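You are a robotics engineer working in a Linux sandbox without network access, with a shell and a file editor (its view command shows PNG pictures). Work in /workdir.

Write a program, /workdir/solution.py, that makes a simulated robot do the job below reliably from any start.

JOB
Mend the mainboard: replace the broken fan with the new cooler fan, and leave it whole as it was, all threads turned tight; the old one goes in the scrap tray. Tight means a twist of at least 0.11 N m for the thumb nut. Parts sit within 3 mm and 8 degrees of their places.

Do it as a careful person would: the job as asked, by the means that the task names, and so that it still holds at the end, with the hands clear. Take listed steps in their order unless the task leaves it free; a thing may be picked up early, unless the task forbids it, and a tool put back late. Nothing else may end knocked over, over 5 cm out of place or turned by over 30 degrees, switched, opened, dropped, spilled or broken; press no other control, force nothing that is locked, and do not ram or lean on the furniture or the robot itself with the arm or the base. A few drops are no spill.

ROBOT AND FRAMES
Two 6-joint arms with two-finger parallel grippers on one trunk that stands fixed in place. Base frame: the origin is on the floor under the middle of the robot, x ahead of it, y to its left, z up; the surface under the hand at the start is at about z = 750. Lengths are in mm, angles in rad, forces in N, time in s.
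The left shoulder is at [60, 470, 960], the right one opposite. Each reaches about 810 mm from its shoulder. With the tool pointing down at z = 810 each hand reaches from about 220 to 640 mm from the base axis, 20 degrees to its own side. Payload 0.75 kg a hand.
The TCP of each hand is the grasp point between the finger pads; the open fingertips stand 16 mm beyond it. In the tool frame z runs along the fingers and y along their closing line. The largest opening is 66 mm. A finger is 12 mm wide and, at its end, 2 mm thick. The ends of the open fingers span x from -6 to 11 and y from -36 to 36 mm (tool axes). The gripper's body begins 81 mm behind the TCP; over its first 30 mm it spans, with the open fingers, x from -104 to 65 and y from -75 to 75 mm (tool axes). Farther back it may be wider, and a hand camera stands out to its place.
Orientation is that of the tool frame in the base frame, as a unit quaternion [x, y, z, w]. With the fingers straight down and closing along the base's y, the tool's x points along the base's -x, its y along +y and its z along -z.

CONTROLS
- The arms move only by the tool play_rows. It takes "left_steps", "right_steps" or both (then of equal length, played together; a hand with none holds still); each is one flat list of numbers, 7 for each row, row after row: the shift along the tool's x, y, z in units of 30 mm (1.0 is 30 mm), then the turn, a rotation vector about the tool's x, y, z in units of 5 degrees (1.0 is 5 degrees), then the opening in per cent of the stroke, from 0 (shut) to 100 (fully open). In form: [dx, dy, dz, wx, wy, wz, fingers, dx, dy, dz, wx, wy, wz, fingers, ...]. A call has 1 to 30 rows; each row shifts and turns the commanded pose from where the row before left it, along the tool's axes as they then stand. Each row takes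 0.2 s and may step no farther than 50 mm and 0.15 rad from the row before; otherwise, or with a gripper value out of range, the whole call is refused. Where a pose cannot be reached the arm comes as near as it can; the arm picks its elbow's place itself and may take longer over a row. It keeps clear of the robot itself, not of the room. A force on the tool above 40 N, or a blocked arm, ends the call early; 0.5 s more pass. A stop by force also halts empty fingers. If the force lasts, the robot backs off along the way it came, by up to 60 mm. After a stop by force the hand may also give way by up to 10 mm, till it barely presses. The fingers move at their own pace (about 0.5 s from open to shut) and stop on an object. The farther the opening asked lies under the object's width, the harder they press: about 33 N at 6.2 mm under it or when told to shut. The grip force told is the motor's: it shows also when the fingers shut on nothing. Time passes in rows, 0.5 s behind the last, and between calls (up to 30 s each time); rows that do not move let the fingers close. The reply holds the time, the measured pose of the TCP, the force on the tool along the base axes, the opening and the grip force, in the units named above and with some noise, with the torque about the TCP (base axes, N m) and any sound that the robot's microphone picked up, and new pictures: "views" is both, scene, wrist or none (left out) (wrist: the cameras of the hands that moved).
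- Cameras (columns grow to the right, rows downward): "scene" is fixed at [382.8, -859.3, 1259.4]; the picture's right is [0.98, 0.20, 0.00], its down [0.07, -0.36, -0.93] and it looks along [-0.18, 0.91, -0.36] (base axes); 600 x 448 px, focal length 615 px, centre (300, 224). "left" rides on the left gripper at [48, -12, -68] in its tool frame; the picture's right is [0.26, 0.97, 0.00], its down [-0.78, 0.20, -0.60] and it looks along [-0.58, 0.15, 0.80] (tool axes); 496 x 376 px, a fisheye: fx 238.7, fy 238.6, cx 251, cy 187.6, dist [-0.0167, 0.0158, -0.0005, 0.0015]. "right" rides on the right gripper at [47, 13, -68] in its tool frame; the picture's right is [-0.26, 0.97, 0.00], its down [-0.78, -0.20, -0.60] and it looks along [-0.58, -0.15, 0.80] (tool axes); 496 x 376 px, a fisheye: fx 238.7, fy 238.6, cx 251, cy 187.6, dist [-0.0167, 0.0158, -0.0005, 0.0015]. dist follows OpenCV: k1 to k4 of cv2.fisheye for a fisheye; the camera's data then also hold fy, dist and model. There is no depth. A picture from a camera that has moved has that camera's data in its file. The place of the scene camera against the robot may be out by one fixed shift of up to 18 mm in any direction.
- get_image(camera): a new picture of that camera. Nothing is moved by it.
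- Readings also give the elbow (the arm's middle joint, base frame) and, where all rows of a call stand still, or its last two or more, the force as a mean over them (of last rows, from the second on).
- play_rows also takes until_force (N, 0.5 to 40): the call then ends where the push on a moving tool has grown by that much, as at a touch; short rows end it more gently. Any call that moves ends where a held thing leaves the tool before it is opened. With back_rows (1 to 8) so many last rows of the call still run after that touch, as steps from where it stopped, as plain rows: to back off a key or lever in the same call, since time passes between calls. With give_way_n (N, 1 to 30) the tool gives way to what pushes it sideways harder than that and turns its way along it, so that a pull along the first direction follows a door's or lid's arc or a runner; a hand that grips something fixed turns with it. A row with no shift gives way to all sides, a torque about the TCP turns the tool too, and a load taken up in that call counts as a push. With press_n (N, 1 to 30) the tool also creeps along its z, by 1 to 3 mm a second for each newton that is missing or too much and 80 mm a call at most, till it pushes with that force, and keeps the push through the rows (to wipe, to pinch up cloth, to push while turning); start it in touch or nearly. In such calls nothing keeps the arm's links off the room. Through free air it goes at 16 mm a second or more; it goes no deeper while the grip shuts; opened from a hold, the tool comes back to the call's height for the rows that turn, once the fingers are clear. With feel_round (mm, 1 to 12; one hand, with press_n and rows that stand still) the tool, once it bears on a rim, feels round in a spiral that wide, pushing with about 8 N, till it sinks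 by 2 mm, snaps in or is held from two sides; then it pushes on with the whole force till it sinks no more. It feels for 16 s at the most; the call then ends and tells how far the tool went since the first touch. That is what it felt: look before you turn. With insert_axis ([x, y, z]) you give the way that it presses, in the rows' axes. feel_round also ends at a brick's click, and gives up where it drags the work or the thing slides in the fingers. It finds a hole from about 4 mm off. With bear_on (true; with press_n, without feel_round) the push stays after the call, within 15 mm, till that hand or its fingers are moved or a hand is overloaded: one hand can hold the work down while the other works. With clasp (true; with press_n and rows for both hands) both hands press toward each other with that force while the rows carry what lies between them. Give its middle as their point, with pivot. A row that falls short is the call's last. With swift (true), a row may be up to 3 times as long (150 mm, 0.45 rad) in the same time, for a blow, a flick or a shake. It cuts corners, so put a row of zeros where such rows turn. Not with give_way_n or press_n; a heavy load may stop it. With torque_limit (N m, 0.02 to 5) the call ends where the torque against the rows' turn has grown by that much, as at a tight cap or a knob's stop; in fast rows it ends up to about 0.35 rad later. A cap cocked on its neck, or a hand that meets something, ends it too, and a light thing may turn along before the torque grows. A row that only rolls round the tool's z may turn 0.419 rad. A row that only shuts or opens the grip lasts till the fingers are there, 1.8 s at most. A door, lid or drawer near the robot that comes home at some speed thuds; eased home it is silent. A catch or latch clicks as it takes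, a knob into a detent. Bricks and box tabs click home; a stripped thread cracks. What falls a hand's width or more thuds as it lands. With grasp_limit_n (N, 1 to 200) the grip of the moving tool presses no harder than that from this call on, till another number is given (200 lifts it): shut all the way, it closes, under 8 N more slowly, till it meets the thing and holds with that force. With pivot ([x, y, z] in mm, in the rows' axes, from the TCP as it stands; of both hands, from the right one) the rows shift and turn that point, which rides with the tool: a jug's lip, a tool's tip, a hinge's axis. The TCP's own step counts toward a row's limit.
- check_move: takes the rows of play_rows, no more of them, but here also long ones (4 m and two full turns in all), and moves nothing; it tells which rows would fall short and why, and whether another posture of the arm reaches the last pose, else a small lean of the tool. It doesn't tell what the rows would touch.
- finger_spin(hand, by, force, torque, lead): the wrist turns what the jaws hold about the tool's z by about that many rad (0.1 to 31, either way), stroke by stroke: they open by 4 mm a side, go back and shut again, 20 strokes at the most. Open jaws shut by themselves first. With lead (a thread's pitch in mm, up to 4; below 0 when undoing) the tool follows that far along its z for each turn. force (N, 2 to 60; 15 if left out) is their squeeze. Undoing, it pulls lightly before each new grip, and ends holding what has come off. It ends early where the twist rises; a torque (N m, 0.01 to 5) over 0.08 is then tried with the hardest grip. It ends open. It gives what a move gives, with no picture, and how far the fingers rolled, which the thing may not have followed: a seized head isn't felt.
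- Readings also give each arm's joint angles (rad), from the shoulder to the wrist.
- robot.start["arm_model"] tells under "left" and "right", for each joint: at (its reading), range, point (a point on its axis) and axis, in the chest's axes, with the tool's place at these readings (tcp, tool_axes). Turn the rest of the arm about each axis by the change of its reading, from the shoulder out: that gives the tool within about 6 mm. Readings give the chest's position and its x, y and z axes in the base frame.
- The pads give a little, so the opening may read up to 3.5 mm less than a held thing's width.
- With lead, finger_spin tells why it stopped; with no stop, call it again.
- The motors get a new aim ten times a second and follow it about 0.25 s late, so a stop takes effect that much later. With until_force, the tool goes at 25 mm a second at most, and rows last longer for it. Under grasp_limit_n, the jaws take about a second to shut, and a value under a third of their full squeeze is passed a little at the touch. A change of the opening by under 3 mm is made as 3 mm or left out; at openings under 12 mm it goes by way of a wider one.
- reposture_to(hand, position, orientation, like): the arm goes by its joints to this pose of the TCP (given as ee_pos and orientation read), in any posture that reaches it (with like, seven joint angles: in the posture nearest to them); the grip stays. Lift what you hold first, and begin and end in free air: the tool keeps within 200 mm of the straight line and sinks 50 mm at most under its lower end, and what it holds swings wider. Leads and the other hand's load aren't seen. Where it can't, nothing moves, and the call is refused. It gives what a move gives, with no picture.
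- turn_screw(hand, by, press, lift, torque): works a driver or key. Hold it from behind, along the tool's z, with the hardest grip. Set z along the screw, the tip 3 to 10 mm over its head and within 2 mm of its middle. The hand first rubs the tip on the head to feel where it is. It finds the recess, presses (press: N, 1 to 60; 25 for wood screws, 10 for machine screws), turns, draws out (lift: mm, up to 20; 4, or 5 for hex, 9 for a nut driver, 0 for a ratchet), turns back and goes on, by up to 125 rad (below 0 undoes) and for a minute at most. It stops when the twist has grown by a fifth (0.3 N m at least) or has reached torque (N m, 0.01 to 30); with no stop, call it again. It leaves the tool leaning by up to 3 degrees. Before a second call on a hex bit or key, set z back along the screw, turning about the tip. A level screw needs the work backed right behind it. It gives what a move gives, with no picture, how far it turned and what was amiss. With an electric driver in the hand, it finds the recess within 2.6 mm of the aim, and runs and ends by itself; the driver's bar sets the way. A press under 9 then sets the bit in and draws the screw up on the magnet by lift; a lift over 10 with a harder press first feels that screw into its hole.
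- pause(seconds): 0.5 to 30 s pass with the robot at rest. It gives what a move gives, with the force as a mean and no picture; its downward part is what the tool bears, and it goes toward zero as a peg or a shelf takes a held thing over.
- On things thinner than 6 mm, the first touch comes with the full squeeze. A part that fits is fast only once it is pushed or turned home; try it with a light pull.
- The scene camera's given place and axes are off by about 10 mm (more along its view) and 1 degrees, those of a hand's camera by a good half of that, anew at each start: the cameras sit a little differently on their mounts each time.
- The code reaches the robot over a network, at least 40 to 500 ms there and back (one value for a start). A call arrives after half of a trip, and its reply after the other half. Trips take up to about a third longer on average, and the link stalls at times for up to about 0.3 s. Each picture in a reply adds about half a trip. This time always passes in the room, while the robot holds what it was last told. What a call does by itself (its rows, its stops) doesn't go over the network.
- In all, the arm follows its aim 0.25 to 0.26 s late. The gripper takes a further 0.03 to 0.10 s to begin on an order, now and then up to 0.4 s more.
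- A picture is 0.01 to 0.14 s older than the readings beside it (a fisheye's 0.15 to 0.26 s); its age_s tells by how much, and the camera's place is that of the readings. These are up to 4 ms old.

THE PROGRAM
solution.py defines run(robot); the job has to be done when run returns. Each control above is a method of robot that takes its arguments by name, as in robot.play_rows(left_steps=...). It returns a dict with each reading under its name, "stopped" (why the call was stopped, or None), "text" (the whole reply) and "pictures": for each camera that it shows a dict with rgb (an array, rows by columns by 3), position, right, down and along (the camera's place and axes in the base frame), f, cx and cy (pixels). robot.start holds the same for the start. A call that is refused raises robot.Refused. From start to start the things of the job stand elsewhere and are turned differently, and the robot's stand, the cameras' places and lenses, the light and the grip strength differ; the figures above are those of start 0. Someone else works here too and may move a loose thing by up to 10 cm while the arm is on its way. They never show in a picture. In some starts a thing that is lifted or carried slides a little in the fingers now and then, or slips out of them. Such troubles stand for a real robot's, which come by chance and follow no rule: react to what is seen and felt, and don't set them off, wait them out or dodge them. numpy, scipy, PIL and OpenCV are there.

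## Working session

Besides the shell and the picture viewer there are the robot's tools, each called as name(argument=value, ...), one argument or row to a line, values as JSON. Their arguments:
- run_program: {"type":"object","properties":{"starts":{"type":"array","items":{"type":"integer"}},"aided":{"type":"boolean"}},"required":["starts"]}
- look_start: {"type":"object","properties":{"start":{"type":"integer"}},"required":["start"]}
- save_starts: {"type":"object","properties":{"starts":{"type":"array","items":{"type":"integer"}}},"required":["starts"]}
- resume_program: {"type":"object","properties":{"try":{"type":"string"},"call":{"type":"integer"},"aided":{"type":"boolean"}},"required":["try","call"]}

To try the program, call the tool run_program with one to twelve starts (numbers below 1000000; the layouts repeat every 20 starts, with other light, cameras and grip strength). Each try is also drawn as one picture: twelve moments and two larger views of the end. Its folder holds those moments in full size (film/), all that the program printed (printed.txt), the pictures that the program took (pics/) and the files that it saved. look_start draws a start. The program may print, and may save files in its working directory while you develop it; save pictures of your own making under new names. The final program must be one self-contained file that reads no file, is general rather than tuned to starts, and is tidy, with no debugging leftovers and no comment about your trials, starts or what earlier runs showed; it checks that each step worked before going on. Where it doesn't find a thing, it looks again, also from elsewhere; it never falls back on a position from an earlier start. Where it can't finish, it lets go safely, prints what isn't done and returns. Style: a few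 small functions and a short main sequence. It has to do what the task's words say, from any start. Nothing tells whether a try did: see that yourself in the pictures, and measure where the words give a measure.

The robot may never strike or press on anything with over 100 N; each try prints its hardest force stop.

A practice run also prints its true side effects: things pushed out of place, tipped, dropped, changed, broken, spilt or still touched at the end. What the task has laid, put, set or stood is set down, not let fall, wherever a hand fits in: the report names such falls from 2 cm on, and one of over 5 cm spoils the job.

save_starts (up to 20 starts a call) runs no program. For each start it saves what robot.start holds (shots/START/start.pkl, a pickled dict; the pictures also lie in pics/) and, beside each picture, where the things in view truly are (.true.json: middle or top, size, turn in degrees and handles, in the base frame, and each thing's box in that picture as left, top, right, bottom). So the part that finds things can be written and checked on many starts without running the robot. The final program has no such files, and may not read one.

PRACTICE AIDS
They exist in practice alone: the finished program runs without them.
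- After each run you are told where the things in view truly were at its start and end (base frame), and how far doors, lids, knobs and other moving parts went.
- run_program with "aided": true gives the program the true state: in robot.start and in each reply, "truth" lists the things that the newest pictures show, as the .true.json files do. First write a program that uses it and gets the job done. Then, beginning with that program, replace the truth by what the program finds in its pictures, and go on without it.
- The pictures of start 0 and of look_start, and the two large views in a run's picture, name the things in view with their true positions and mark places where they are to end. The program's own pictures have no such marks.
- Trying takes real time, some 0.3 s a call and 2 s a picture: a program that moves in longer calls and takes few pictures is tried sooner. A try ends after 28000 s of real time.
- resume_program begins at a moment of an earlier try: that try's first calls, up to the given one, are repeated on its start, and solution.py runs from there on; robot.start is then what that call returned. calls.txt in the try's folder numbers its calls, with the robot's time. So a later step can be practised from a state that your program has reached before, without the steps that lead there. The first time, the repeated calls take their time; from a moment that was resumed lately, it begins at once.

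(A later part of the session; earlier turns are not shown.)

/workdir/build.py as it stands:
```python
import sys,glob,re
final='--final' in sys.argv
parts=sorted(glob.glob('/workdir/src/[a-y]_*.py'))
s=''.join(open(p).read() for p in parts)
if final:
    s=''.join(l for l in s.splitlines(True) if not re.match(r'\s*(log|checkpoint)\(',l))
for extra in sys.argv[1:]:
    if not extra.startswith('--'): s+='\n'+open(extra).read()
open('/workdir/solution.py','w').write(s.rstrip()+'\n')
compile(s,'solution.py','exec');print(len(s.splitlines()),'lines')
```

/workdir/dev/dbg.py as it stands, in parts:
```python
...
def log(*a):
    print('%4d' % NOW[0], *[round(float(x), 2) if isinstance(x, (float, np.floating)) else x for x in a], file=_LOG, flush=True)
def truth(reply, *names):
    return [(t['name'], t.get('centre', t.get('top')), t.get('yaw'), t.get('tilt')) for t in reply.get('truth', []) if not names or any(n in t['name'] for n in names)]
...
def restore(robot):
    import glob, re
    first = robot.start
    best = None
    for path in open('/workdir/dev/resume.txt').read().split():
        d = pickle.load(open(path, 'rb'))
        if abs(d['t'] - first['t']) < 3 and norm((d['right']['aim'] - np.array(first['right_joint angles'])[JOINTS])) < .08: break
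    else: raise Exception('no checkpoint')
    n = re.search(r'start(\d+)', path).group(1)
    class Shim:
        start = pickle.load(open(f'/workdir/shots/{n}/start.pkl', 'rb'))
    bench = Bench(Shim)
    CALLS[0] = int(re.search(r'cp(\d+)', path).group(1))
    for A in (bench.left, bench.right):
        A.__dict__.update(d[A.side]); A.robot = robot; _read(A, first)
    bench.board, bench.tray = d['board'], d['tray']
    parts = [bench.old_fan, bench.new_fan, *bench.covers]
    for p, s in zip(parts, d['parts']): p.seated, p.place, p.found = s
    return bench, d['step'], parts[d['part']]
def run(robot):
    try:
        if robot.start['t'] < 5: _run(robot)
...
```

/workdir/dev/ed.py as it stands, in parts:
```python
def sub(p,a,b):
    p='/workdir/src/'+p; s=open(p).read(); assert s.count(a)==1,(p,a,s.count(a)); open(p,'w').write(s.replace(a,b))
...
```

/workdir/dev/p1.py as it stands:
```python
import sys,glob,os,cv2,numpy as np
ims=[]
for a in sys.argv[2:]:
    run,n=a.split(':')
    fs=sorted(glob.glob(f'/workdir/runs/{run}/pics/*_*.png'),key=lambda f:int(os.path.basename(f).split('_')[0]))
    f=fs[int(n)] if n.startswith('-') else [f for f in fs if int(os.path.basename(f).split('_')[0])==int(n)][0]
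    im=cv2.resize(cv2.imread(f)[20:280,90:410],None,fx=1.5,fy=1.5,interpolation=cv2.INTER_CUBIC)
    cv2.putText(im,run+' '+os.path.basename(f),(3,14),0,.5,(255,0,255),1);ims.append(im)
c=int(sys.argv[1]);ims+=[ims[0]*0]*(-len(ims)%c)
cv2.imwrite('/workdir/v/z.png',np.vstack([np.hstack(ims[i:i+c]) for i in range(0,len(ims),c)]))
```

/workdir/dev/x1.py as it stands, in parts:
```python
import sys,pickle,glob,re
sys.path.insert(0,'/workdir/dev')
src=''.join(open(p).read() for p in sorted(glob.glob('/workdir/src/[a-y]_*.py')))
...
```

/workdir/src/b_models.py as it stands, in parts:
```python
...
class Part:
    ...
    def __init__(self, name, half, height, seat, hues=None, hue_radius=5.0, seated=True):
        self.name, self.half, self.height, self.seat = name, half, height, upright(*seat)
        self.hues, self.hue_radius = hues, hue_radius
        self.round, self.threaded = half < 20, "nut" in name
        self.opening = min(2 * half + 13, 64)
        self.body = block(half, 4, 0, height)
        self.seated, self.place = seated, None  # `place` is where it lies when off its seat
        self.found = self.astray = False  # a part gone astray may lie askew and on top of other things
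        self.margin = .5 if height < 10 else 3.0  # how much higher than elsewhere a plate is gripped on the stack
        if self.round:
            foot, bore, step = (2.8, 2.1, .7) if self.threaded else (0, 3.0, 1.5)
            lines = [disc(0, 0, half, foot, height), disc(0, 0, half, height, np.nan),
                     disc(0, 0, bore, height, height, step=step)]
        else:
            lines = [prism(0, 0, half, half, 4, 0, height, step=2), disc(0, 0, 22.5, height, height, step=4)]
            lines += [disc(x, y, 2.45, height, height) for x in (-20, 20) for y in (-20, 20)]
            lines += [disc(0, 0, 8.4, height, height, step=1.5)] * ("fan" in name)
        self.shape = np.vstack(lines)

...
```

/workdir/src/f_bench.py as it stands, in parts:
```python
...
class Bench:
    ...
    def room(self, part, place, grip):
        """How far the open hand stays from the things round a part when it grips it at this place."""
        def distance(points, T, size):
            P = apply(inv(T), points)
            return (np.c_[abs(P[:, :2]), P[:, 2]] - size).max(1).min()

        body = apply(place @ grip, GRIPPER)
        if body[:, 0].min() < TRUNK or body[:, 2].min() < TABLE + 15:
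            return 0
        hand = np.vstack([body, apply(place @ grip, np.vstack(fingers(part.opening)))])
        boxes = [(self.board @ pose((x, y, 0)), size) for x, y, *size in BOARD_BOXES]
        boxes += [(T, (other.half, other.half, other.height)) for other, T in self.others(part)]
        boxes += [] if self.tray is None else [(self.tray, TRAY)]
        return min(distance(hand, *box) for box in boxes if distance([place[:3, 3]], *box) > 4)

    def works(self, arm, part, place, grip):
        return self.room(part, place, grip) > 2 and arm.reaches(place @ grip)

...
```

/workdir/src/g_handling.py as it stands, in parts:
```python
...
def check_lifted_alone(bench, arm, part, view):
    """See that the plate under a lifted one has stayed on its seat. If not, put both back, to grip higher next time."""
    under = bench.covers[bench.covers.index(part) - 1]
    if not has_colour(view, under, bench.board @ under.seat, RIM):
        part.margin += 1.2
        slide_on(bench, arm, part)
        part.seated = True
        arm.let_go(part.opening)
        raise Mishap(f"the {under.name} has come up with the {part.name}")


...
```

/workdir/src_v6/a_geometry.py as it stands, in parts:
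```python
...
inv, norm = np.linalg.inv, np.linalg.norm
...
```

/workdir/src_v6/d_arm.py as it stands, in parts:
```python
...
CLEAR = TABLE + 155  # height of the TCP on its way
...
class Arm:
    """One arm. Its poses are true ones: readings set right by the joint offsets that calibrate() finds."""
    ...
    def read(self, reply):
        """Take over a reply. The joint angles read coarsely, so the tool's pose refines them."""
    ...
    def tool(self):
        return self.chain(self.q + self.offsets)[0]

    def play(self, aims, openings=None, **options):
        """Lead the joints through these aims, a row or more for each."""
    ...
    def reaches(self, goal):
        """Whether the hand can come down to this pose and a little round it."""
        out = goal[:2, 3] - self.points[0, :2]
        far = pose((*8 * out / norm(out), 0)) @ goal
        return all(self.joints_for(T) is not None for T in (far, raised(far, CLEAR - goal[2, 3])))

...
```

View /workdir/v/z.png

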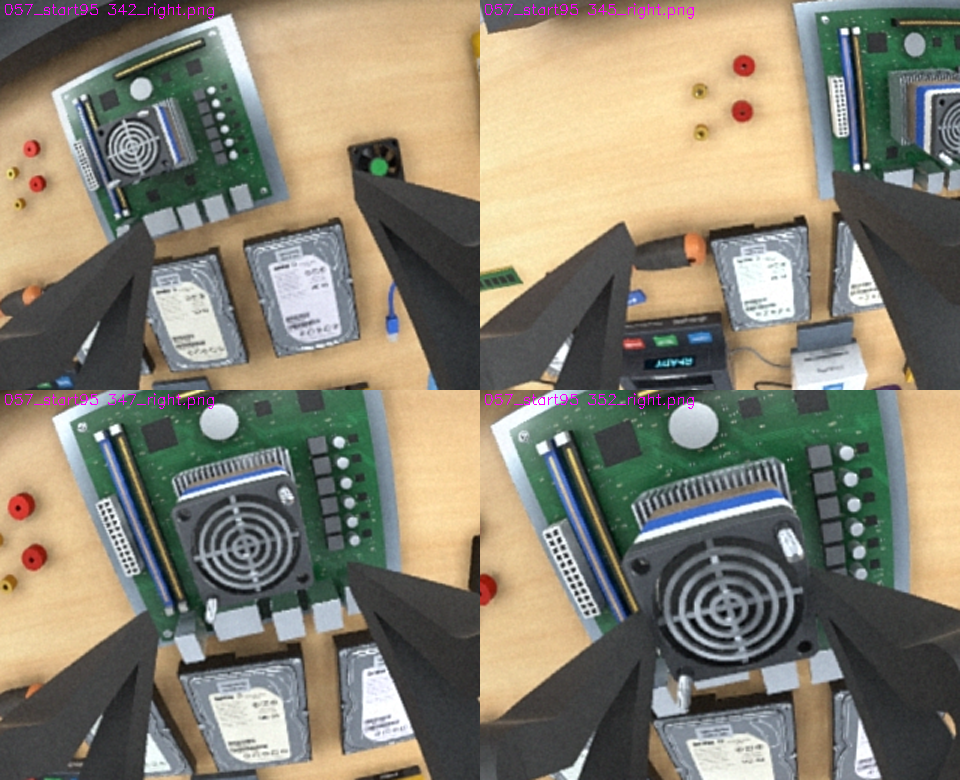

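```bash
cd /workdir && ls runs/057_start95/pics/*.png | xargs -n1 basename | tr '\n' ' '; python3 dev/p1.py 2 057_start95:373 057_start95:375 057_start95:380 057_start95:382
```

```text
307_right.png 310_right.png 312_right.png 318_right.png 320_right.png 342_right.png 345_right.png 347_right.png 352_right.png 356_right.png 364_right.png 367_right.png 373_right.png 375_right.png 380_right.png 382_right.png 386_right.png 388_right.png 391_right.png 393_right.png 395_right.png 399_right.png 402_right.png 406_right.png 408_right.png 410_right.png 413_right.png 415_right.png 419_right.png 422_right.png 424_right.png 426_right.png 430_right.png 432_right.png 434_right.png 439_right.png 441_right.png 443_right.png 445_right.png 459_right.png 461_right.png 491_right.png 494_right.png 496_right.png 499_right.png 501_right.png 505_right.png 517_right.png 520_right.png 522_right.png 535_right.png 537_right.png 541_right.png 554_right.png 556_left.png 562_right.png 564_right.png 568_right.png 570_right.png 574_right.png 587_right.png 594_left.png 596_left.png 608_left.png 611_left.png 613_left.png 625_left.png 
```

View /workdir/v/z.png

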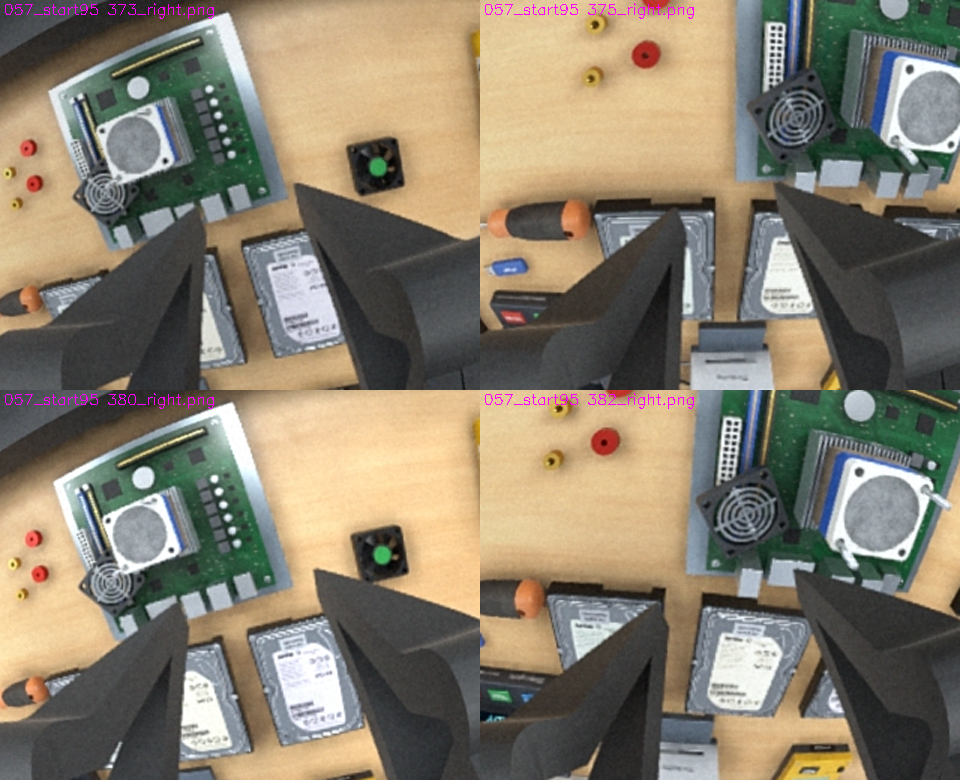

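```bash
cd /workdir && cat > dev/x2.py <<'E'
import glob,re,numpy as np
n=0;big=[]
for f in sorted(glob.glob('runs/0[345]*/log.txt')):
    L=open(f).read().splitlines()
    for i,l in enumerate(L):
        m=re.search(r'look (set_down|see_load_and_board|take_from_bench|see_load)<(\w+)',l)
        if m and i+1<len(L):
            k=re.search(r'fit (.+?) ([\d.]+) (\d+) \[(.*)\]',L[i+1])
            if k and (m.group(2) in('line_up','put_on') or m.group(1)=='set_down'):
                v=np.array(k.group(4).split(),float);n+=1
                if abs(v[2])>1.8 or abs(v[:2]).max()>2.5: big.append((f[5:16],m.group(1),m.group(2),k.group(1),k.group(2),v.round(1).tolist()))
print(n,len(big))
for b in big[:70]:print(*b)
E
python3 dev/x2.py; grep -l "left the tool" runs/*/log.txt runs/*/printed.txt; grep -l "slipped" runs/*/printed.txt
```

```text
1423 29
038_start10 take_from_bench put_on spacer 0.73 [2.6, -1.2, -7.1, 0.0, 1.9, -0.0]
038_start10 see_load_and_board line_up spacer 0.73 [-2.2, 0.6, 5.2, -0.5, -2.0, 0.1]
038_start10 see_load_and_board line_up spacer 0.73 [-0.7, 0.3, 2.3, -0.9, -5.7, 0.0]
038_start10 see_load_and_board line_up spacer 0.69 [0.5, -0.4, -1.9, -0.1, 4.1, -0.0]
038_start46 see_load_and_board put_on dust filter 0.92 [-0.2, -0.0, -5.0, 0.0, -1.2, -0.2]
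038_start49 set_down shift spacer 0.74 [-1.5, 0.2, 3.8, 0.1, -0.8, 0.0]
038_start51 set_down shift broken fan 0.89 [0.2, 0.1, -4.5, 0.4, -1.2, -0.2]
038_start51 set_down scrap broken fan 0.91 [0.2, -0.1, -5.9, -0.3, -1.5, 0.0]
038_start52 set_down shift air duct 0.88 [0.1, 0.0, -6.0, 0.2, -0.4, -0.4]
038_start52 set_down shift cooler fan 0.68 [0.1, 0.8, -5.7, 0.2, -0.5, -0.4]
038_start53 set_down shift cooler fan 0.61 [0.0, 0.2, -6.3, -0.0, -0.3, -0.5]
040_start10 take_from_bench put_on grille 0.85 [-3.8, -0.3, -0.3, -0.5, 0.5, 1.3]
040_start10 set_down shift thumb nut 0.94 [0.2, -0.1, -1.9, 0.0, 0.9, -0.0]
040_start10 set_down shift dust filter 0.85 [0.2, 0.0, -5.2, 0.2, -0.9, 0.1]
040_start10 set_down shift air duct 0.9 [0.4, -0.1, -5.7, -0.0, -1.0, 0.1]
040_start10 set_down shift spacer 0.71 [-0.9, 0.0, 2.3, -0.4, -1.1, -0.0]
040_start10 see_load_and_board line_up spacer 0.71 [1.2, -0.5, -2.1, -0.1, -1.6, -0.0]
040_start10 set_down scrap broken fan 0.91 [-0.1, 0.0, -4.0, 0.2, 0.8, 0.1]
040_start11 see_load_and_board put_on spacer 0.6 [1.6, -0.8, -4.0, 0.0, 1.1, -0.0]
040_start11 see_load_and_board line_up spacer 0.63 [-1.3, 0.6, 3.2, 0.8, -2.1, -0.0]
051_start62 set_down shift spacer 0.59 [-3.1, 1.6, 5.8, 1.0, -2.6, -0.0]
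051_start62 see_load_and_board line_up spacer 0.55 [0.5, 0.4, 2.0, -0.5, -8.2, 0.0]
051_start66 set_down shift grille 0.85 [0.2, -0.1, -4.6, 0.7, -1.1, -0.3]
051_start66 see_load_and_board put_on air duct 0.85 [-0.3, 0.1, -4.9, -0.2, -0.2, -0.1]
051_start68 set_down shift spacer 0.76 [0.4, -0.1, -2.3, -0.0, 1.4, 0.0]
051_start68 set_down shift dust filter 0.9 [0.0, -0.0, -4.2, -0.0, -0.9, -0.9]
051_start72 set_down scrap broken fan 0.88 [0.1, -0.0, -2.6, -0.0, -1.0, 0.2]
051_start74 set_down shift grille 0.92 [0.1, -0.0, -3.5, -0.0, -1.5, 0.1]
051_start74 set_down shift cooler fan 0.8 [0.1, -0.1, -5.2, -0.9, -0.6, -0.1]
runs/017_start0/log.txt
runs/020_start11/log.txt
runs/020_start17/log.txt
runs/021_start15/log.txt
runs/021_start17/log.txt
runs/021_start18/log.txt
runs/021_start7/log.txt
runs/021_start8/log.txt
runs/028_start41/log.txt
runs/057_start95/log.txt
runs/020_start11/printed.txt
runs/020_start17/printed.txt
runs/021_start15/printed.txt
runs/021_start17/printed.txt
runs/021_start18/printed.txt
runs/021_start7/printed.txt
runs/021_start8/printed.txt
runs/028_start41/printed.txt
runs/057_start95/printed.txt
runs/023_start20/printed.txt
runs/026_start19/printed.txt
runs/026_start20/printed.txt
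runs/026_start28/printed.txt
runs/026_start31/printed.txt
runs/027_start19/printed.txt
runs/027_start20/printed.txt
runs/027_start28/printed.txt
runs/027_start32/printed.txt
```

```bash
cd /workdir && cat dev/ed.py | head -20; cat > dev/x3.py <<'E'
import sys; sys.path.insert(0,'/workdir/dev')
from ed import sub
sub('src/b_models.py','self.margin = .5 if height < 10 else 3.0','self.margin = 0.0 if height < 10 else 3.0')
sub('src/g_handling.py','part.margin += 1.2','part.margin += 1')
sub('src/f_bench.py','''            return 0
        hand =''','''            return -np.inf
        hand =''')
sub('src/f_bench.py','return self.room(part, place, grip) > 2 and arm.reaches(place @ grip)','return self.room(part, place, grip) > (-2 if part.astray else 2) and arm.reaches(place @ grip)')
E
python3 dev/x3.py; diff -r src_v6 src | head -30; sed -n 318,330p runs/057_start95/calls.txt | cut -c1-200; cat dev/resume.txt dev/nsteps.txt dev/mode.txt
```

```text
def sub(p,a,b):
    p='/workdir/src/'+p; s=open(p).read(); assert s.count(a)==1,(p,a,s.count(a)); open(p,'w').write(s.replace(a,b))
def cut(p,a,b,new):
    p='/workdir/src/'+p; s=open(p).read(); i=s.index(a); j=s.index(b,i) if b else len(s); open(p,'w').write(s[:i]+new+s[j:])
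diff -r src_v6/b_models.py src/b_models.py
60a61
> RIM = [(-24.5, side * y) for side in (1, -1) for y in range(8, 17)]  # of a plate; shows while another is held over it
90a92
>         self.margin = .5 if height < 10 else 3.0  # how much higher than elsewhere a plate is gripped on the stack
diff -r src_v6/c_vision.py src/c_vision.py
167,170c167,171
< def has_colour(view, part, T):
<     """Whether the top of a part at T shows in the part's colour."""
<     ring = apply(T, disc(0, 0, part.hue_radius, 0, part.height)[:, [0, 1, 5]])
<     colour = np.median(sample(view.image, view.pixels(ring)[None]), 1, keepdims=True)
---
> def has_colour(view, part, T, spots=None):
>     """Whether the top of a part at T shows in the part's colour, at these spots or round its middle."""
>     spots = disc(0, 0, part.hue_radius, 0, 0)[:, :2] if spots is None else spots
>     points = apply(T, [(x, y, part.height) for x, y in spots])
>     colour = np.median(sample(view.image, view.pixels(points)[None]), 1, keepdims=True)
diff -r src_v6/f_bench.py src/f_bench.py
58c58,59
<             free = all(apart(T, place) > 13 or abs(T - place)[2, 3] > (35 if part.round else 6) for place in taken)
---
>             free = all(apart(T, top) > 13 or abs(raised(T, part.height) - top)[2, 3] > (35 if part.round else 5)
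>                        for top in tops)
61,62c62,63
<         taken = [place for other, place in self.others(part) if other.hues == part.hues]
<         taken += [self.board @ part.seat] * part.threaded  # a nut on its stud is not to be pulled
---
>         tops = [raised(place, other.height) for other, place in self.others(part) if other.half == part.half]
>         tops += [raised(self.board @ part.seat, part.height)] * part.threaded  # a nut on its stud is not to be pulled
86c87,89
318 601.4 s play_rows
319 602.3 s play_rows
320 603.5 s play_rows
321 606.2 s play_rows
322 607.5 s play_rows
323 609.0 s play_rows
324 613.5 s play_rows
325 614.4 s play_rows
326 619.8 s play_rows
327 620.7 s play_rows
328 627.4 s play_rows
329 628.7 s play_rows
330 634.0 s play_rows
/workdir/runs/054_start95/cp0262.pkl
/workdir/runs/051_start70/cp0263.pkl
/workdir/runs/051_start62/cp0283.pkl
4
seeTraceback (most recent call last):
  File "/workdir/dev/x3.py", line 3, in <module>
    sub('src/b_models.py','self.margin = .5 if height < 10 else 3.0','self.margin = 0.0 if height < 10 else 3.0')
    ~~~^^^^^^^^^^^^^^^^^^^^^^^^^^^^^^^^^^^^^^^^^^^^^^^^^^^^^^^^^^^^^^^^^^^^^^^^^^^^^^^^^^^^^^^^^^^^^^^^^^^^^^^^^^
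  File "/workdir/dev/ed.py", line 2, in sub
    p='/workdir/src/'+p; s=open(p).read(); assert s.count(a)==1,(p,a,s.count(a)); open(p,'w').write(s.replace(a,b))
                           ~~~~^^^
FileNotFoundError: [Errno 2] No such file or directory: '/workdir/src/src/b_models.py'
```

```bash
cd /workdir && sed -i "s#sub('src/#sub('#" dev/x3.py && python3 dev/x3.py && python3 - <<'E'
p='/workdir/dev/dbg.py';s=open(p).read()
s=s.replace("    for p, s in zip(parts, d['parts']): p.seated, p.place, p.found = s\n","    for p, s in zip(parts, d['parts']):\n        p.seated, p.place, p.found = s\n        p.astray = not p.seated and not p.found and p is not bench.new_fan\n")
open(p,'w').write(s)
E
echo /workdir/runs/057_start95/cp0325.pkl > dev/resume.txt; echo 1 > dev/nsteps.txt; python3 build.py dev/dbg.py
```

```text
1282 lines
```

resume_program(
  try="057_start95",
  call=325,
  aided=true,
)

```text
start 95: the program crashed; ended at 615 s after 0 calls; force stops 0; side effects: mb grille is still touched; picture: runs/059_start95/film.png
truly, at the start (base frame, mm): mainboard middle [297.0, -286.0, 805.0], turned -87.0 degrees; cooler fan middle [372.0, -90.0, 757.0], turned -89.0 degrees; air duct middle [297.0, -286.0, 820.0], turned -87.0 degrees; dust filter middle [297.0, -286.0, 831.0], turned -87.0 degrees; fan grille middle [297.0, -286.0, 840.0], turned -87.0 degrees; brass spacer middle [276.0, -267.0, 849.0], turned -87.0 degrees; brass spacer middle [318.0, -305.0, 849.0], turned -87.0 degrees; thumb nut middle [276.0, -267.0, 860.0], turned -87.0 degrees; thumb nut middle [318.0, -305.0, 860.0], turned -87.0 degrees; broken fan middle [297.0, -286.0, 805.0], turned -87.0 degrees; scrap top [314.0, 104.0, 754.0], turned -2.0 degrees; computer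 side cover middle [681.0, 670.0, 905.0], turned -87.0 degrees; hard drive middle [492.0, -445.0, 760.0], turned -89.0 degrees; paper ball middle [588.0, 262.0, 768.0]; case screw middle [500.0, 205.0, 768.0], turned -70.0 degrees; cross screwdriver middle [435.0, -605.0, 765.0], turned -86.0 degrees
truly, at the end (base frame, mm): mainboard middle [297.0, -286.0, 805.0], turned -87.0 degrees; cooler fan middle [372.0, -90.0, 757.0], turned -89.0 degrees; air duct middle [297.0, -286.0, 820.0], turned -87.0 degrees; dust filter middle [297.0, -286.0, 831.0], turned -87.0 degrees; fan grille middle [353.0, -260.0, 994.0], turned -90.0 degrees; brass spacer middle [311.0, -484.0, 755.0], turned -86.0 degrees; brass spacer middle [273.0, -478.0, 755.0], turned -88.0 degrees; thumb nut middle [257.0, -438.0, 756.0], turned -179.0 degrees; thumb nut middle [297.0, -445.0, 756.0], turned -117.0 degrees; broken fan middle [297.0, -286.0, 805.0], turned -87.0 degrees; scrap top [314.0, 104.0, 754.0], turned -2.0 degrees; hard drive middle [493.0, -316.0, 760.0], turned -91.0 degrees; hard drive middle [492.0, -185.0, 760.0], turned -89.0 degrees; scrap tray middle [314.0, 104.0, 765.0], turned -2.0 degrees; hard drive middle [492.0, -445.0, 760.0], turned -89.0 degrees; case screw middle [472.0, 173.0, 768.0], turned 10.0 degrees
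truly, parts that move: dock clone button slides from 0 (shut) to 2 (open) mm: -0 at the start, -0 to -0 on the way, -0 at the end; dock test button slides from 0 (shut) to 2 (open) mm: -0 at the start, -0 to -0 on the way, -0 at the end; dock erase button slides from 0 (shut) to 2 (open) mm: -0 at the start, -0 to -0 on the way, -0 at the end; cable test button slides from 0 (shut) to 2 (open) mm: -0 at the start, -0 to -0 on the way, -0 at the end; label print button slides from 0 (shut) to 2 (open) mm: -0 at the start, -0 to -0 on the way, -0 at the end
Traceback (most recent call last):
  File "solution.py", line 1278, in run
    bench, name, part = restore(robot)
                        ~~~~~~~^^^^^^^
  File "solution.py", line 1260, in restore
    else: raise Exception('no checkpoint')
          ^^^^^^^^^^^^^^^^^^^^^^^^^^^^^^^^
Exception: no checkpoint
```

```bash
cd /workdir && cat dev/exp_drop.py; cat dev/exp_slip.py; cat dev/slip.txt; grep -n "=====" runs/054_start95/log.txt | head -12; grep -n "=====" runs/051_start70/log.txt | head -12
```

```text
def probe(robot, arm):
    for y in (0, -150, -300, -470, -600):
        for yaw, lean in ((0, 0), (0, .4), (0, -.4), (1.57, 0), (2.8, 0), (2.8, .4), (2.8, -.4)):
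            res = []
            for x in range(320, 120, -20):
                path = [arm.chain(arm.aim)[0], hand_down((380, -400, 950), yaw / 2), hand_down((380, y, 900), yaw, lean), hand_down((x, y, 900), yaw, lean), hand_down((x, y, 770), yaw, lean)]
                rows = []
                for A, B in zip(path, path[1:]):
                    step = inv(A) @ B
                    rows += [*step[:3, 3] / 30, *np.degrees(turn_of(step)) / 5, 100]
                try: r = robot.check_move(right_steps=[float(v) for v in rows])
                except robot.Refused as e: r = dict(text=str(e))
                if 'body' in r['text'] or 'short' in r['text']:
                    break
            log('probe', y, yaw, lean, x, r['text'][:250])
def run(robot):
    bench = Bench(robot)
    rng = np.random.default_rng(int(abs(bench.left.q).sum() * 1e4))
    try:
        if os.path.exists('/workdir/dev/probe'): probe(robot, bench.right); return
        bench.get_ready()
        arm = bench.right
        for part in bench.covers[::-1] + [bench.old_fan]:
            take_from_stack(bench, arm, part, None)
            where = rng.uniform([-70, -130], [50, -40]) if rng.random() < .8 else rng.uniform(-25, 25, 2)
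            goal = upright(*apply(bench.board, (*where, 0))[:2], CLEAR, yaw_of(bench.board)) @ hand_down((0, 0, 0))
            arm.travel(goal)
            arm.load = None
            d = rng.normal(size=2) * .3
            try: arm.play([arm.aim + [d[0] * .05 * k, d[1] * .05 * k, 0, 0, 0, 0] for k in range(1, 4)], [arm.width + 5] * 3)
            except Mishap: pass
            arm.jaws(STROKE)
            for k, (dist, swing, lean) in enumerate(((200, 0, 0), (170, .7, .3))):
                v = look_at(arm, np.r_[goal[:2, 3], TABLE + 20], dist, swing, lean)
                if v is not None:
                    SHOTS[-1].update(fallen=part.name, index=[bench.old_fan, *bench.covers].index(part), board=bench.board, near=goal)
                    log('DROP', part.name, where, truth(arm.reply, part.name.split()[-1]))
    finally: pickle.dump(SHOTS, open('shots.pkl', 'wb'))
# deliberate slips: open the fingers a little in mid travel, for chosen carries
_travel = Arm.travel
PLAN = {}
def travel(self, goal):
    part = self.load
    caller = sys._getframe(1).f_code.co_name
    key = (part.name if part else None, caller)
    if part and PLAN.get(key):
        share, height = PLAN[key].pop()
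        T = self.tool.copy(); T[:2, 3] += share * (goal - T)[:2, 3]; T[2, 3] = max(T[2, 3], CLEAR - 5)
        _travel(self, T)
        if height is not None: self.move(raised(self.tool, TABLE + height + 17 - self.tool[2, 3]), 10)
        log('SLIP', part.name, share, height)
        w = self.width
        try: self.play([self.aim] * 4, [w + 5] * 4)
        except Mishap: pass
        self.play([self.aim] * 4, [0] * 4)
    return _travel(self, goal)
Arm.travel = travel
_run2 = run
def run(robot):
    k = int(open('/workdir/dev/slip.txt').read()) + int(abs(robot.start['left_ee_pos'][0] + robot.start['left_ee_pos'][2]) * 10)
    rng = np.random.default_rng(k)
    PLAN[('grille', 'set_down')] = [(rng.uniform(.3, .8), None)]
    PLAN[('dust filter', 'over_seat')] = [(1.0, None)]
    PLAN[('thumb nut', 'over_seat')] = [(rng.uniform(.9, .94), None)]
    _run2(robot)
0
1:   0 ===== get_ready cooler fan call 0
60: 137 ===== lay_aside thumb nut call 44
141: 274 ===== lay_aside thumb nut call 118
227: 431 ===== lay_aside spacer call 207
255: 469 ===== lay_aside spacer call 232
283: 515 ===== lay_aside grille call 262
325: 593 ===== lay_aside dust filter call 318
356: 635 ===== lay_aside air duct call 344
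392: 693 ===== scrap broken fan call 383
454: 814 ===== put_on cooler fan call 455
500: 892 ===== put_on air duct call 511
543: 951 ===== put_on dust filter call 554
1:   0 ===== get_ready cooler fan call 0
58: 133 ===== lay_aside thumb nut call 40
140: 295 ===== lay_aside thumb nut call 133
227: 445 ===== lay_aside spacer call 211
256: 484 ===== lay_aside spacer call 236
286: 525 ===== lay_aside grille call 263
317: 574 ===== lay_aside dust filter call 294
355: 626 ===== lay_aside air duct call 328
391: 696 ===== scrap broken fan call 377
455: 815 ===== put_on cooler fan call 442
535: 961 ===== put_on air duct call 539
579:1016 ===== put_on dust filter call 579
```

```bash
cd /workdir && cat > dev/exp_slip2.py <<'E'
_travel = Arm.travel
PLAN = {}
def travel(self, goal):
    part = self.load
    caller = sys._getframe(1).f_code.co_name
    key = (part.name if part else None, caller)
    if part and PLAN.get(key):
        dist = PLAN[key].pop()
        T = self.tool.copy(); d = (goal - T)[:2, 3]; T[:2, 3] += dist * d / norm(d); T[2, 3] = max(T[2, 3], CLEAR - 5)
        _travel(self, T)
        log('SLIP', part.name, dist)
        w = self.width
        try: self.play([self.aim] * 4, [w + 5] * 4)
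        except Mishap: pass
        self.play([self.aim] * 4, [0] * 4)
    return _travel(self, goal)
Arm.travel = travel
for k, d in eval(open('/workdir/dev/slip.txt').read()).items(): PLAN[(k, 'set_down')] = [d]
_look2 = Arm.look
def look(self):
    v = _look2(self)
    t = [x for x in truth(self.reply, 'grille', 'filter', 'duct')]
    log('   truth', t)
    return v
Arm.look = look
E
echo "{'grille':68,'dust filter':75,'air duct':62}" > dev/slip.txt; printf '/workdir/runs/054_start95/cp0262.pkl\n/workdir/runs/051_start70/cp0263.pkl\n' > dev/resume.txt; echo 3 > dev/nsteps.txt; python3 build.py dev/dbg.py dev/exp_slip2.py
```

```text
1308 lines
```

resume_program(
  try="054_start95",
  call=262,
  aided=true,
)

```text
start 95: the program ran to its end; ended at 966 s after 197 calls; force stops 1, the hardest at 44 N; side effects: none; picture: runs/060_start95/film.png
truly, at the start (base frame, mm): mainboard middle [297.0, -286.0, 805.0], turned -87.0 degrees; cooler fan middle [372.0, -90.0, 757.0], turned -89.0 degrees; air duct middle [297.0, -286.0, 820.0], turned -87.0 degrees; dust filter middle [297.0, -286.0, 831.0], turned -87.0 degrees; fan grille middle [297.0, -286.0, 840.0], turned -87.0 degrees; brass spacer middle [276.0, -267.0, 849.0], turned -87.0 degrees; brass spacer middle [318.0, -305.0, 849.0], turned -87.0 degrees; thumb nut middle [276.0, -267.0, 860.0], turned -87.0 degrees; thumb nut middle [318.0, -305.0, 860.0], turned -87.0 degrees; broken fan middle [297.0, -286.0, 805.0], turned -87.0 degrees; scrap top [314.0, 104.0, 754.0], turned -2.0 degrees; computer side cover middle [681.0, 670.0, 905.0], turned -87.0 degrees; hard drive middle [492.0, -445.0, 760.0], turned -89.0 degrees; paper ball middle [588.0, 262.0, 768.0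]; case screw middle [500.0, 205.0, 768.0], turned -70.0 degrees; cross screwdriver middle [435.0, -605.0, 765.0], turned -86.0 degrees
truly, at the end (base frame, mm): mainboard middle [297.0, -284.0, 805.0], turned -85.0 degrees; cooler fan middle [372.0, -90.0, 757.0], turned -89.0 degrees; air duct middle [300.0, -539.0, 757.0], turned -85.0 degrees; dust filter middle [367.0, -440.0, 754.0], turned -83.0 degrees; fan grille middle [292.0, -340.0, 779.0], turned -86.0 degrees; brass spacer middle [311.0, -484.0, 755.0], turned -86.0 degrees; brass spacer middle [273.0, -478.0, 755.0], turned -88.0 degrees; thumb nut middle [257.0, -438.0, 756.0], turned -179.0 degrees; thumb nut middle [297.0, -445.0, 756.0], turned -117.0 degrees; broken fan middle [297.0, -284.0, 805.0], turned -85.0 degrees; scrap top [314.0, 104.0, 754.0], turned -2.0 degrees; cross screwdriver middle [435.0, -605.0, 765.0], turned -86.0 degrees; hard drive middle [492.0, -445.0, 760.0], turned -89.0 degrees; usb stick middle [500.0, -620.0, 754.0], turned -80.0 degrees; dock clone button middle [559.0, -535.0, 777.0], slid to -0.0 (shut 0.0, open 2.0); dock test button middle [559.0, -580.0, 777.0], slid to -0.0 (shut 0.0, open 2.0)
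truly, parts that move: dock clone button slides from 0 (shut) to 2 (open) mm: -0 at the start, -0 to -0 on the way, -0 at the end; dock test button slides from 0 (shut) to 2 (open) mm: -0 at the start, -0 to -0 on the way, -0 at the end; dock erase button slides from 0 (shut) to 2 (open) mm: -0 at the start, -0 to -0 on the way, -0 at the end; label print button slides from 0 (shut) to 2 (open) mm: -0 at the start, -0 to -0 on the way, -0 at the end; cable test button slides from 0 (shut) to 2 (open) mm: -0 at the start, -0 to -0 on the way, -0 at the end
Mishap: the grille has slipped.
Mishap: the grille is not to be seen.
Mishap: the dust filter has slipped.
Mishap: something is in the right hand's way.
Mishap: stopped in row 5 (right hand): the force on the tool passed its limit at 44 N (the readings are from after the stop); the commanded pose is now the measured one.
Mishap: the air duct has slipped.
```

```bash
cd /workdir && grep -v "peaks\|sink\|  board" runs/060_start95/log.txt | cut -c1-330 | head -150
```

```text
   0 ===== lay_aside grille call 262
 520 look look<look_at 265
 520    truth [('air duct', [297.0, -287.0, 820.0], -87.0, 0), ('dust filter', [297.0, -287.0, 831.0], -87.0, 0), ('fan grille', [297.0, -287.0, 840.0], -87.0, 0)]
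 520 shift grille right [ 286.49 -533.99  750.46    0.      0.      3.12] [  3.5   0.   17.2   0.  180.    0. ]
 525 look look<see_on_studs 267
 525    truth [('air duct', [297.0, -287.0, 820.0], -87.0, 0), ('dust filter', [297.0, -287.0, 831.0], -87.0, 0), ('fan grille', [297.0, -287.0, 840.0], -87.0, 0)]
 525   fit grille 0.71 0 [ 0.04 -0.6  -0.82 -0.6   1.04 -0.85]
 525 seat grille [ 0.04 -0.6  -0.82 -0.6   1.04 -0.85]
 531   settled 4 [ 0.11 -0.08 -0.57] [ 0.1  1.1 -2.9]
 533 shut grille 48.7 32.9 [ 3.53  0.11 16.65] [0.3, 0.3, 1.3] call 273
 534 look look<shut_on_plate 274
 534    truth [('air duct', [297.0, -287.0, 820.0], -87.0, 0), ('dust filter', [297.0, -287.0, 832.0], -87.0, 0), ('fan grille', [297.0, -286.0, 840.0], -87.0, 0)]
 534   fit grille 0.79 0 [-0.14 -0.45 -1.72  0.43 -0.93  0.35]
 534   depth grille 0 2.37
 539   settled 2 [-0.2   0.3  -0.67] [ 0.9  0.7 -3.9]
 541 shut grille 49.0 33.0 [ 3.3  -0.26 16.53] [2.2, 1.2, 1.7] call 279
 542 look look<shut_on_plate 280
 542    truth [('air duct', [297.0, -287.0, 820.0], -87.0, 0), ('dust filter', [297.0, -286.0, 832.0], -87.0, 0), ('fan grille', [297.0, -286.0, 840.0], -87.0, 0)]
 542   fit grille 0.72 9 [ 0.12 -0.33 -0.02  0.56 -1.14  0.31]
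 542   depth grille 1 0.55
 544   settled 0 [0.11 0.48 0.05] [ 6.1  5.1 -2.4]
 546 shut grille 48.7 33.0 [ 3.71 -0.33 17.23] [-1.8, -1.7, 1.4] call 283
 547 look look<shut_on_plate 284
 547    truth [('air duct', [297.0, -287.0, 820.0], -87.0, 0), ('dust filter', [297.0, -287.0, 831.0], -87.0, 0), ('fan grille', [297.0, -287.0, 840.0], -87.0, 0)]
 547   fit grille 0.69 14 [ 0.58 -0.36 -0.24  0.56 -0.6   0.12]
 547   depth grille 2 1.48
 551 look look<see_load_and_board 286
 551    truth [('air duct', [297.0, -287.0, 820.0], -87.0, 0), ('dust filter', [297.0, -287.0, 831.0], -87.0, 0), ('fan grille', [298.0, -285.0, 872.0], -86.0, 0)]
 551   fit grille 0.84 0 [-0.34  0.33  0.53 -0.71  0.71 -0.63]
 554 SLIP grille 68
 557 WORDS heard: thud
 559 MISHAP the grille has slipped call 290
 560 dropped grille [ 303.4  -350.05  900.9    -7.92  178.99   -0.31]
 567 look look<find_board 294
 567    truth [('air duct', [297.0, -287.0, 820.0], -87.0, 0), ('dust filter', [297.0, -287.0, 831.0], -87.0, 0), ('fan grille', [292.0, -342.0, 779.0], -86.0, 17)]
 567 ===== lay_aside grille call 294
 573 look look<look_at 296
 573    truth [('air duct', [297.0, -287.0, 820.0], -87.0, 0), ('dust filter', [297.0, -287.0, 831.0], -87.0, 0), ('fan grille', [292.0, -342.0, 779.0], -86.0, 17)]
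 573   fit grille 0.68 3 None
 582 look look<look_at 298
 582    truth [('air duct', [297.0, -287.0, 820.0], -87.0, 0), ('dust filter', [297.0, -287.0, 831.0], -87.0, 0), ('fan grille', [292.0, -342.0, 779.0], -86.0, 17)]
 582   fit grille 0.68 3 None
 592 look look<look_at 300
 592    truth [('air duct', [297.0, -287.0, 820.0], -87.0, 0), ('dust filter', [297.0, -287.0, 831.0], -87.0, 0), ('fan grille', [292.0, -342.0, 779.0], -86.0, 17)]
 592   fit grille 0.68 3 None
 603 look look<look_at 302
 603    truth [('air duct', [297.0, -287.0, 820.0], -87.0, 0), ('dust filter', [297.0, -287.0, 831.0], -87.0, 0), ('fan grille', [292.0, -342.0, 779.0], -86.0, 17)]
 603   fit grille 0.68 3 None
 615 look look<look_at 304
 615    truth [('air duct', [297.0, -287.0, 820.0], -87.0, 0), ('dust filter', [297.0, -287.0, 831.0], -87.0, 0), ('fan grille', [292.0, -342.0, 779.0], -86.0, 17)]
 615   fit grille 0.68 3 None
 625 look look<look_at 306
 625    truth [('air duct', [297.0, -287.0, 820.0], -87.0, 0), ('dust filter', [297.0, -287.0, 831.0], -87.0, 0), ('fan grille', [292.0, -342.0, 779.0], -86.0, 17)]
 625   fit grille 0.68 3 None
 637 look look<look_at 308
 637    truth [('air duct', [297.0, -287.0, 820.0], -87.0, 0), ('dust filter', [297.0, -287.0, 831.0], -87.0, 0)]
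 637   fit grille 0.68 3 None
 648 look look<look_at 310
 648    truth []
 648   fit grille 0.68 3 None
 648 MISHAP the grille is not to be seen call 310
 664 look look<find_board 314
 664    truth [('air duct', [297.0, -287.0, 820.0], -87.0, 0), ('dust filter', [297.0, -287.0, 831.0], -87.0, 0), ('fan grille', [292.0, -342.0, 779.0], -86.0, 17)]
 664 ===== lay_aside grille call 314
 670 look look<look_at 316
 670    truth [('air duct', [297.0, -287.0, 820.0], -87.0, 0), ('dust filter', [297.0, -287.0, 831.0], -87.0, 0), ('fan grille', [292.0, -342.0, 779.0], -86.0, 17)]
 670   fit grille 0.63 0 [ 3.74 -0.44 -3.44 -0.15  0.16 -4.53]
 670 seen grille [ 311.26 -333.3   747.12    0.      0.      4.49] False
 670 ===== lay_aside dust filter call 316
 674 look look<look_at 318
 674    truth [('air duct', [297.0, -287.0, 820.0], -87.0, 0), ('dust filter', [297.0, -287.0, 831.0], -87.0, 0), ('fan grille', [292.0, -342.0, 779.0], -86.0, 17)]
 674 shift dust filter right [ 374.73 -470.44  750.56    0.      0.      3.18] [  3.5   0.   17.2   0.  180.    0. ]
 679 look look<see_on_studs 320
 679    truth [('air duct', [297.0, -287.0, 820.0], -87.0, 0), ('dust filter', [297.0, -287.0, 831.0], -87.0, 0), ('fan grille', [292.0, -342.0, 779.0], -86.0, 17)]
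 679   fit dust filter 0.8 0 [-0.14 -0.54 -0.26 -0.23 -0.18  0.11]
 679 seat dust filter [-0.14 -0.54 -0.26 -0.23 -0.18  0.11]
 682   settled 0 [0.75 0.15 0.13] [1.3 1.1 3.6]
 684 shut dust filter 49.0 32.8 [ 4.27 -0.1  17.33] [1.4, 1.9, -0.8] call 322
 684 look look<shut_on_plate 323
 684    truth [('air duct', [297.0, -287.0, 820.0], -87.0, 0), ('dust filter', [297.0, -287.0, 832.0], -86.0, 0), ('fan grille', [292.0, -342.0, 779.0], -86.0, 16)]
 684   fit dust filter 0.78 0 [ 0.44 -0.08 -0.12 -0.05 -0.28  0.1 ]
 684   depth dust filter 0 1.45
 688 look look<see_load_and_board 325
 688    truth [('air duct', [297.0, -287.0, 820.0], -87.0, 0), ('dust filter', [297.0, -285.0, 871.0], -86.0, 0), ('fan grille', [292.0, -342.0, 779.0], -86.0, 16)]
 688   fit dust filter 0.89 0 [-0.08  0.02 -0.    0.3   0.12  0.14]
 692 SLIP dust filter 75
 696 MISHAP the dust filter has slipped call 329
 697 dropped dust filter [ 334.26 -353.9   901.06   -3.88  179.47   -0.55]
 703 look look<find_board 333
 703    truth [('air duct', [297.0, -287.0, 820.0], -87.0, 0), ('dust filter', [339.0, -352.0, 787.0], -89.0, 19), ('fan grille', [292.0, -342.0, 779.0], -86.0, 16)]
 703 ===== lay_aside dust filter call 333
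 710 look look<look_at 335
 710    truth [('air duct', [297.0, -287.0, 820.0], -87.0, 0), ('dust filter', [339.0, -352.0, 787.0], -89.0, 19), ('fan grille', [292.0, -342.0, 779.0], -86.0, 16)]
 710   fit dust filter 0.87 0 [  14.64    0.83 -102.33  -14.04   12.46   -3.86]
 710 seen dust filter [ 345.08 -352.63  781.25  -14.35   12.09   -0.9 ] True
 718 look look<look_at 337
 718    truth [('air duct', [297.0, -287.0, 820.0], -87.0, 0), ('dust filter', [339.0, -352.0, 787.0], -89.0, 19), ('fan grille', [292.0, -342.0, 779.0], -86.0, 16)]
 718 shift dust filter right [ 286.21 -533.83  750.59    0.      0.      3.21] [   0.      0.25   18.57 -121.25  121.25   12.17]
 726 look look<take_from_bench 340
 726    truth [('air duct', [297.0, -287.0, 820.0], -87.0, 0), ('dust filter', [339.0, -352.0, 787.0], -89.0, 19), ('fan grille', [292.0, -342.0, 779.0], -86.0, 16)]
 726   fit dust filter 0.88 0 [-1.17  0.36  1.59 -0.92 -0.41 -0.63]
 726 seen dust filter [ 344.27 -351.84  782.9   -15.34   11.61   -1.38] True
 730 look look<take_from_bench 342
 730    truth [('air duct', [297.0, -287.0, 820.0], -87.0, 0), ('dust filter', [339.0, -352.0, 787.0], -89.0, 19), ('fan grille', [292.0, -342.0, 779.0], -86.0, 16)]
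 730   fit dust filter 0.93 0 [ 0.14 -0.37 -0.19  0.17 -0.03  0.61]
 730 seen dust filter [ 344.37 -352.25  782.8   -15.11   11.65   -0.79] True
 734 MISHAP something is in the right hand's way call 343
 749 look look<find_board 348
 749    truth [('air duct', [297.0, -287.0, 820.0], -87.0, 0), ('dust filter', [339.0, -352.0, 787.0], -90.0, 19), ('fan grille', [292.0, -342.0, 779.0], -86.0, 16)]
 749 ===== lay_aside dust filter call 348
 755 look look<look_at 350
 755    truth [('air duct', [297.0, -287.0, 820.0], -87.0, 0), ('dust filter', [339.0, -352.0, 787.0], -90.0, 19), ('fan grille', [292.0, -342.0, 779.0], -86.0, 16)]
 755 shift dust filter right [ 373.86 -438.87  750.59    0.      0.      3.12] [   0.      0.25   18.57 -121.25  121.25   12.17]
 763 look look<take_from_bench 353
 763    truth [('air duct', [297.0, -287.0, 820.0], -87.0, 0), ('dust filter', [339.0, -352.0, 787.0], -90.0, 19), ('fan grille', [292.0, -342.0, 779.0], -86.0, 16)]
 763   fit dust filter 0.9 0 [ 0.61 -0.17 -0.3   1.1   0.43 -0.48]
 763 seen dust filter [ 344.9  -352.51  782.44  -14.06   12.     -1.43] True
 768 look look<take_from_bench 355
 768    truth [('air duct', [297.0, -287.0, 820.0], -87.0, 0), ('dust filter', [339.0, -352.0, 787.0], -90.0, 19), ('fan grille', [292.0, -342.0, 779.0], -86.0, 16)]
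 768   fit dust filter 0.92 0 [-0.39 -0.08 -0.11  0.2   0.15  0.3 ]
 768 seen dust filter [ 344.5  -352.6   782.43  -13.82   12.18   -1.17] True
 772 WORDS stops so far: 1, the hardest at 44 N | stopped in row 5 (right hand): the force on the tool passed its limit at 44 N (the readings are from after the stop); the commanded pose is now the measured one
 772 MISHAP stopped in row 5 (right hand): the force on the tool passed its limit at 44 N (the readings are from after the stop); the commanded pose is now the measured one call 356
 787 look look<find_board 361
 787    truth [('air duct', [297.0, -287.0, 820.0], -87.0, 0), ('dust filter', [339.0, -352.0, 787.0], -90.0, 19), ('fan grille', [292.0, -342.0, 779.0], -86.0, 16)]
 787 ===== lay_aside dust filter call 361
 793 look look<look_at 363
 793    truth [('air duct', [297.0, -287.0, 820.0], -87.0, 0), ('dust filter', [339.0, -352.0, 787.0], -90.0, 19), ('fan grille', [292.0, -342.0, 779.0], -86.0, 16)]
 793 shift dust filter right [ 373.97 -438.22  750.59    0.      0.      3.22] [   0.      0.25   18.57 -121.25  121.25   12.17]
 801 look look<take_from_bench 366
 801    truth [('air duct', [297.0, -287.0, 820.0], -87.0, 0), ('dust filter', [339.0, -352.0, 787.0], -90.0, 19), ('fan grille', [292.0, -342.0, 779.0], -86.0, 16)]
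 801   fit dust filter 0.88 0 [-0.05  0.05  0.2   0.73  0.78 -0.05]
 801 seen dust filter [ 344.5  -352.5   782.63  -13.09   12.94   -1.39] True
 805 look look<take_from_bench 368
 805    truth [('air duct', [297.0, -287.0, 820.0], -87.0, 0), ('dust filter', [339.0, -352.0, 787.0], -90.0, 19), ('fan grille', [292.0, -342.0, 779.0], -86.0, 16)]
 805   fit dust filter 0.92 0 [ 0.31 -0.1  -0.03 -0.09 -0.24 -0.05]
 805 seen dust filter [ 344.79 -352.62  782.55  -13.19   12.7    -1.4 ] True
 822   settled 11 [ 1.26 -0.69  0.97] [  4.2 -12.8  11.1]
 824 shut dust filter 50.2 33.3 [ 3.27  1.09 19.35] [3.6, -11.5, -0.2] call 381
 827 look look<take_from_bench 383
 827    truth [('air duct', [297.0, -284.0, 820.0], -85.0, 0), ('dust filter', [342.0, -351.0, 820.0], -87.0, 20), ('fan grille', [292.0, -339.0, 779.0], -85.0, 16)]
 827   fit dust filter 0.54 14 [ 1.85  3.34 -6.45  0.5  -0.44 -0.65]
 835 look look<set_down 387
 835    truth [('air duct', [297.0, -284.0, 820.0], -85.0, 0), ('dust filter', [365.0, -439.0, 795.0], -82.0, 13), ('fan grille', [292.0, -339.0, 779.0], -85.0, 16)]
 835   fit dust filter 0.54 14 [ 0.23  1.83 -1.02  1.02 -3.41  0.31]
 837   settled 0 [0.82 0.54 0.58] [-5.1 -0.1  2.7]
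 848 down dust filter [ 0.59  2.1  -3.21  0.    0.    0.21] [-2.0, -0.2, 13.3]
 852 look look<set_down 401
 852    truth [('air duct', [297.0, -284.0, 820.0], -85.0, 0), ('dust filter', [367.0, -440.0, 754.0], -83.0, 0), ('fan grille', [292.0, -339.0, 779.0], -85.0, 16)]
 852   fit dust filter 0.96 0 [-0.58 -0.91  2.17 -0.21 -0.3  -2.05]
```

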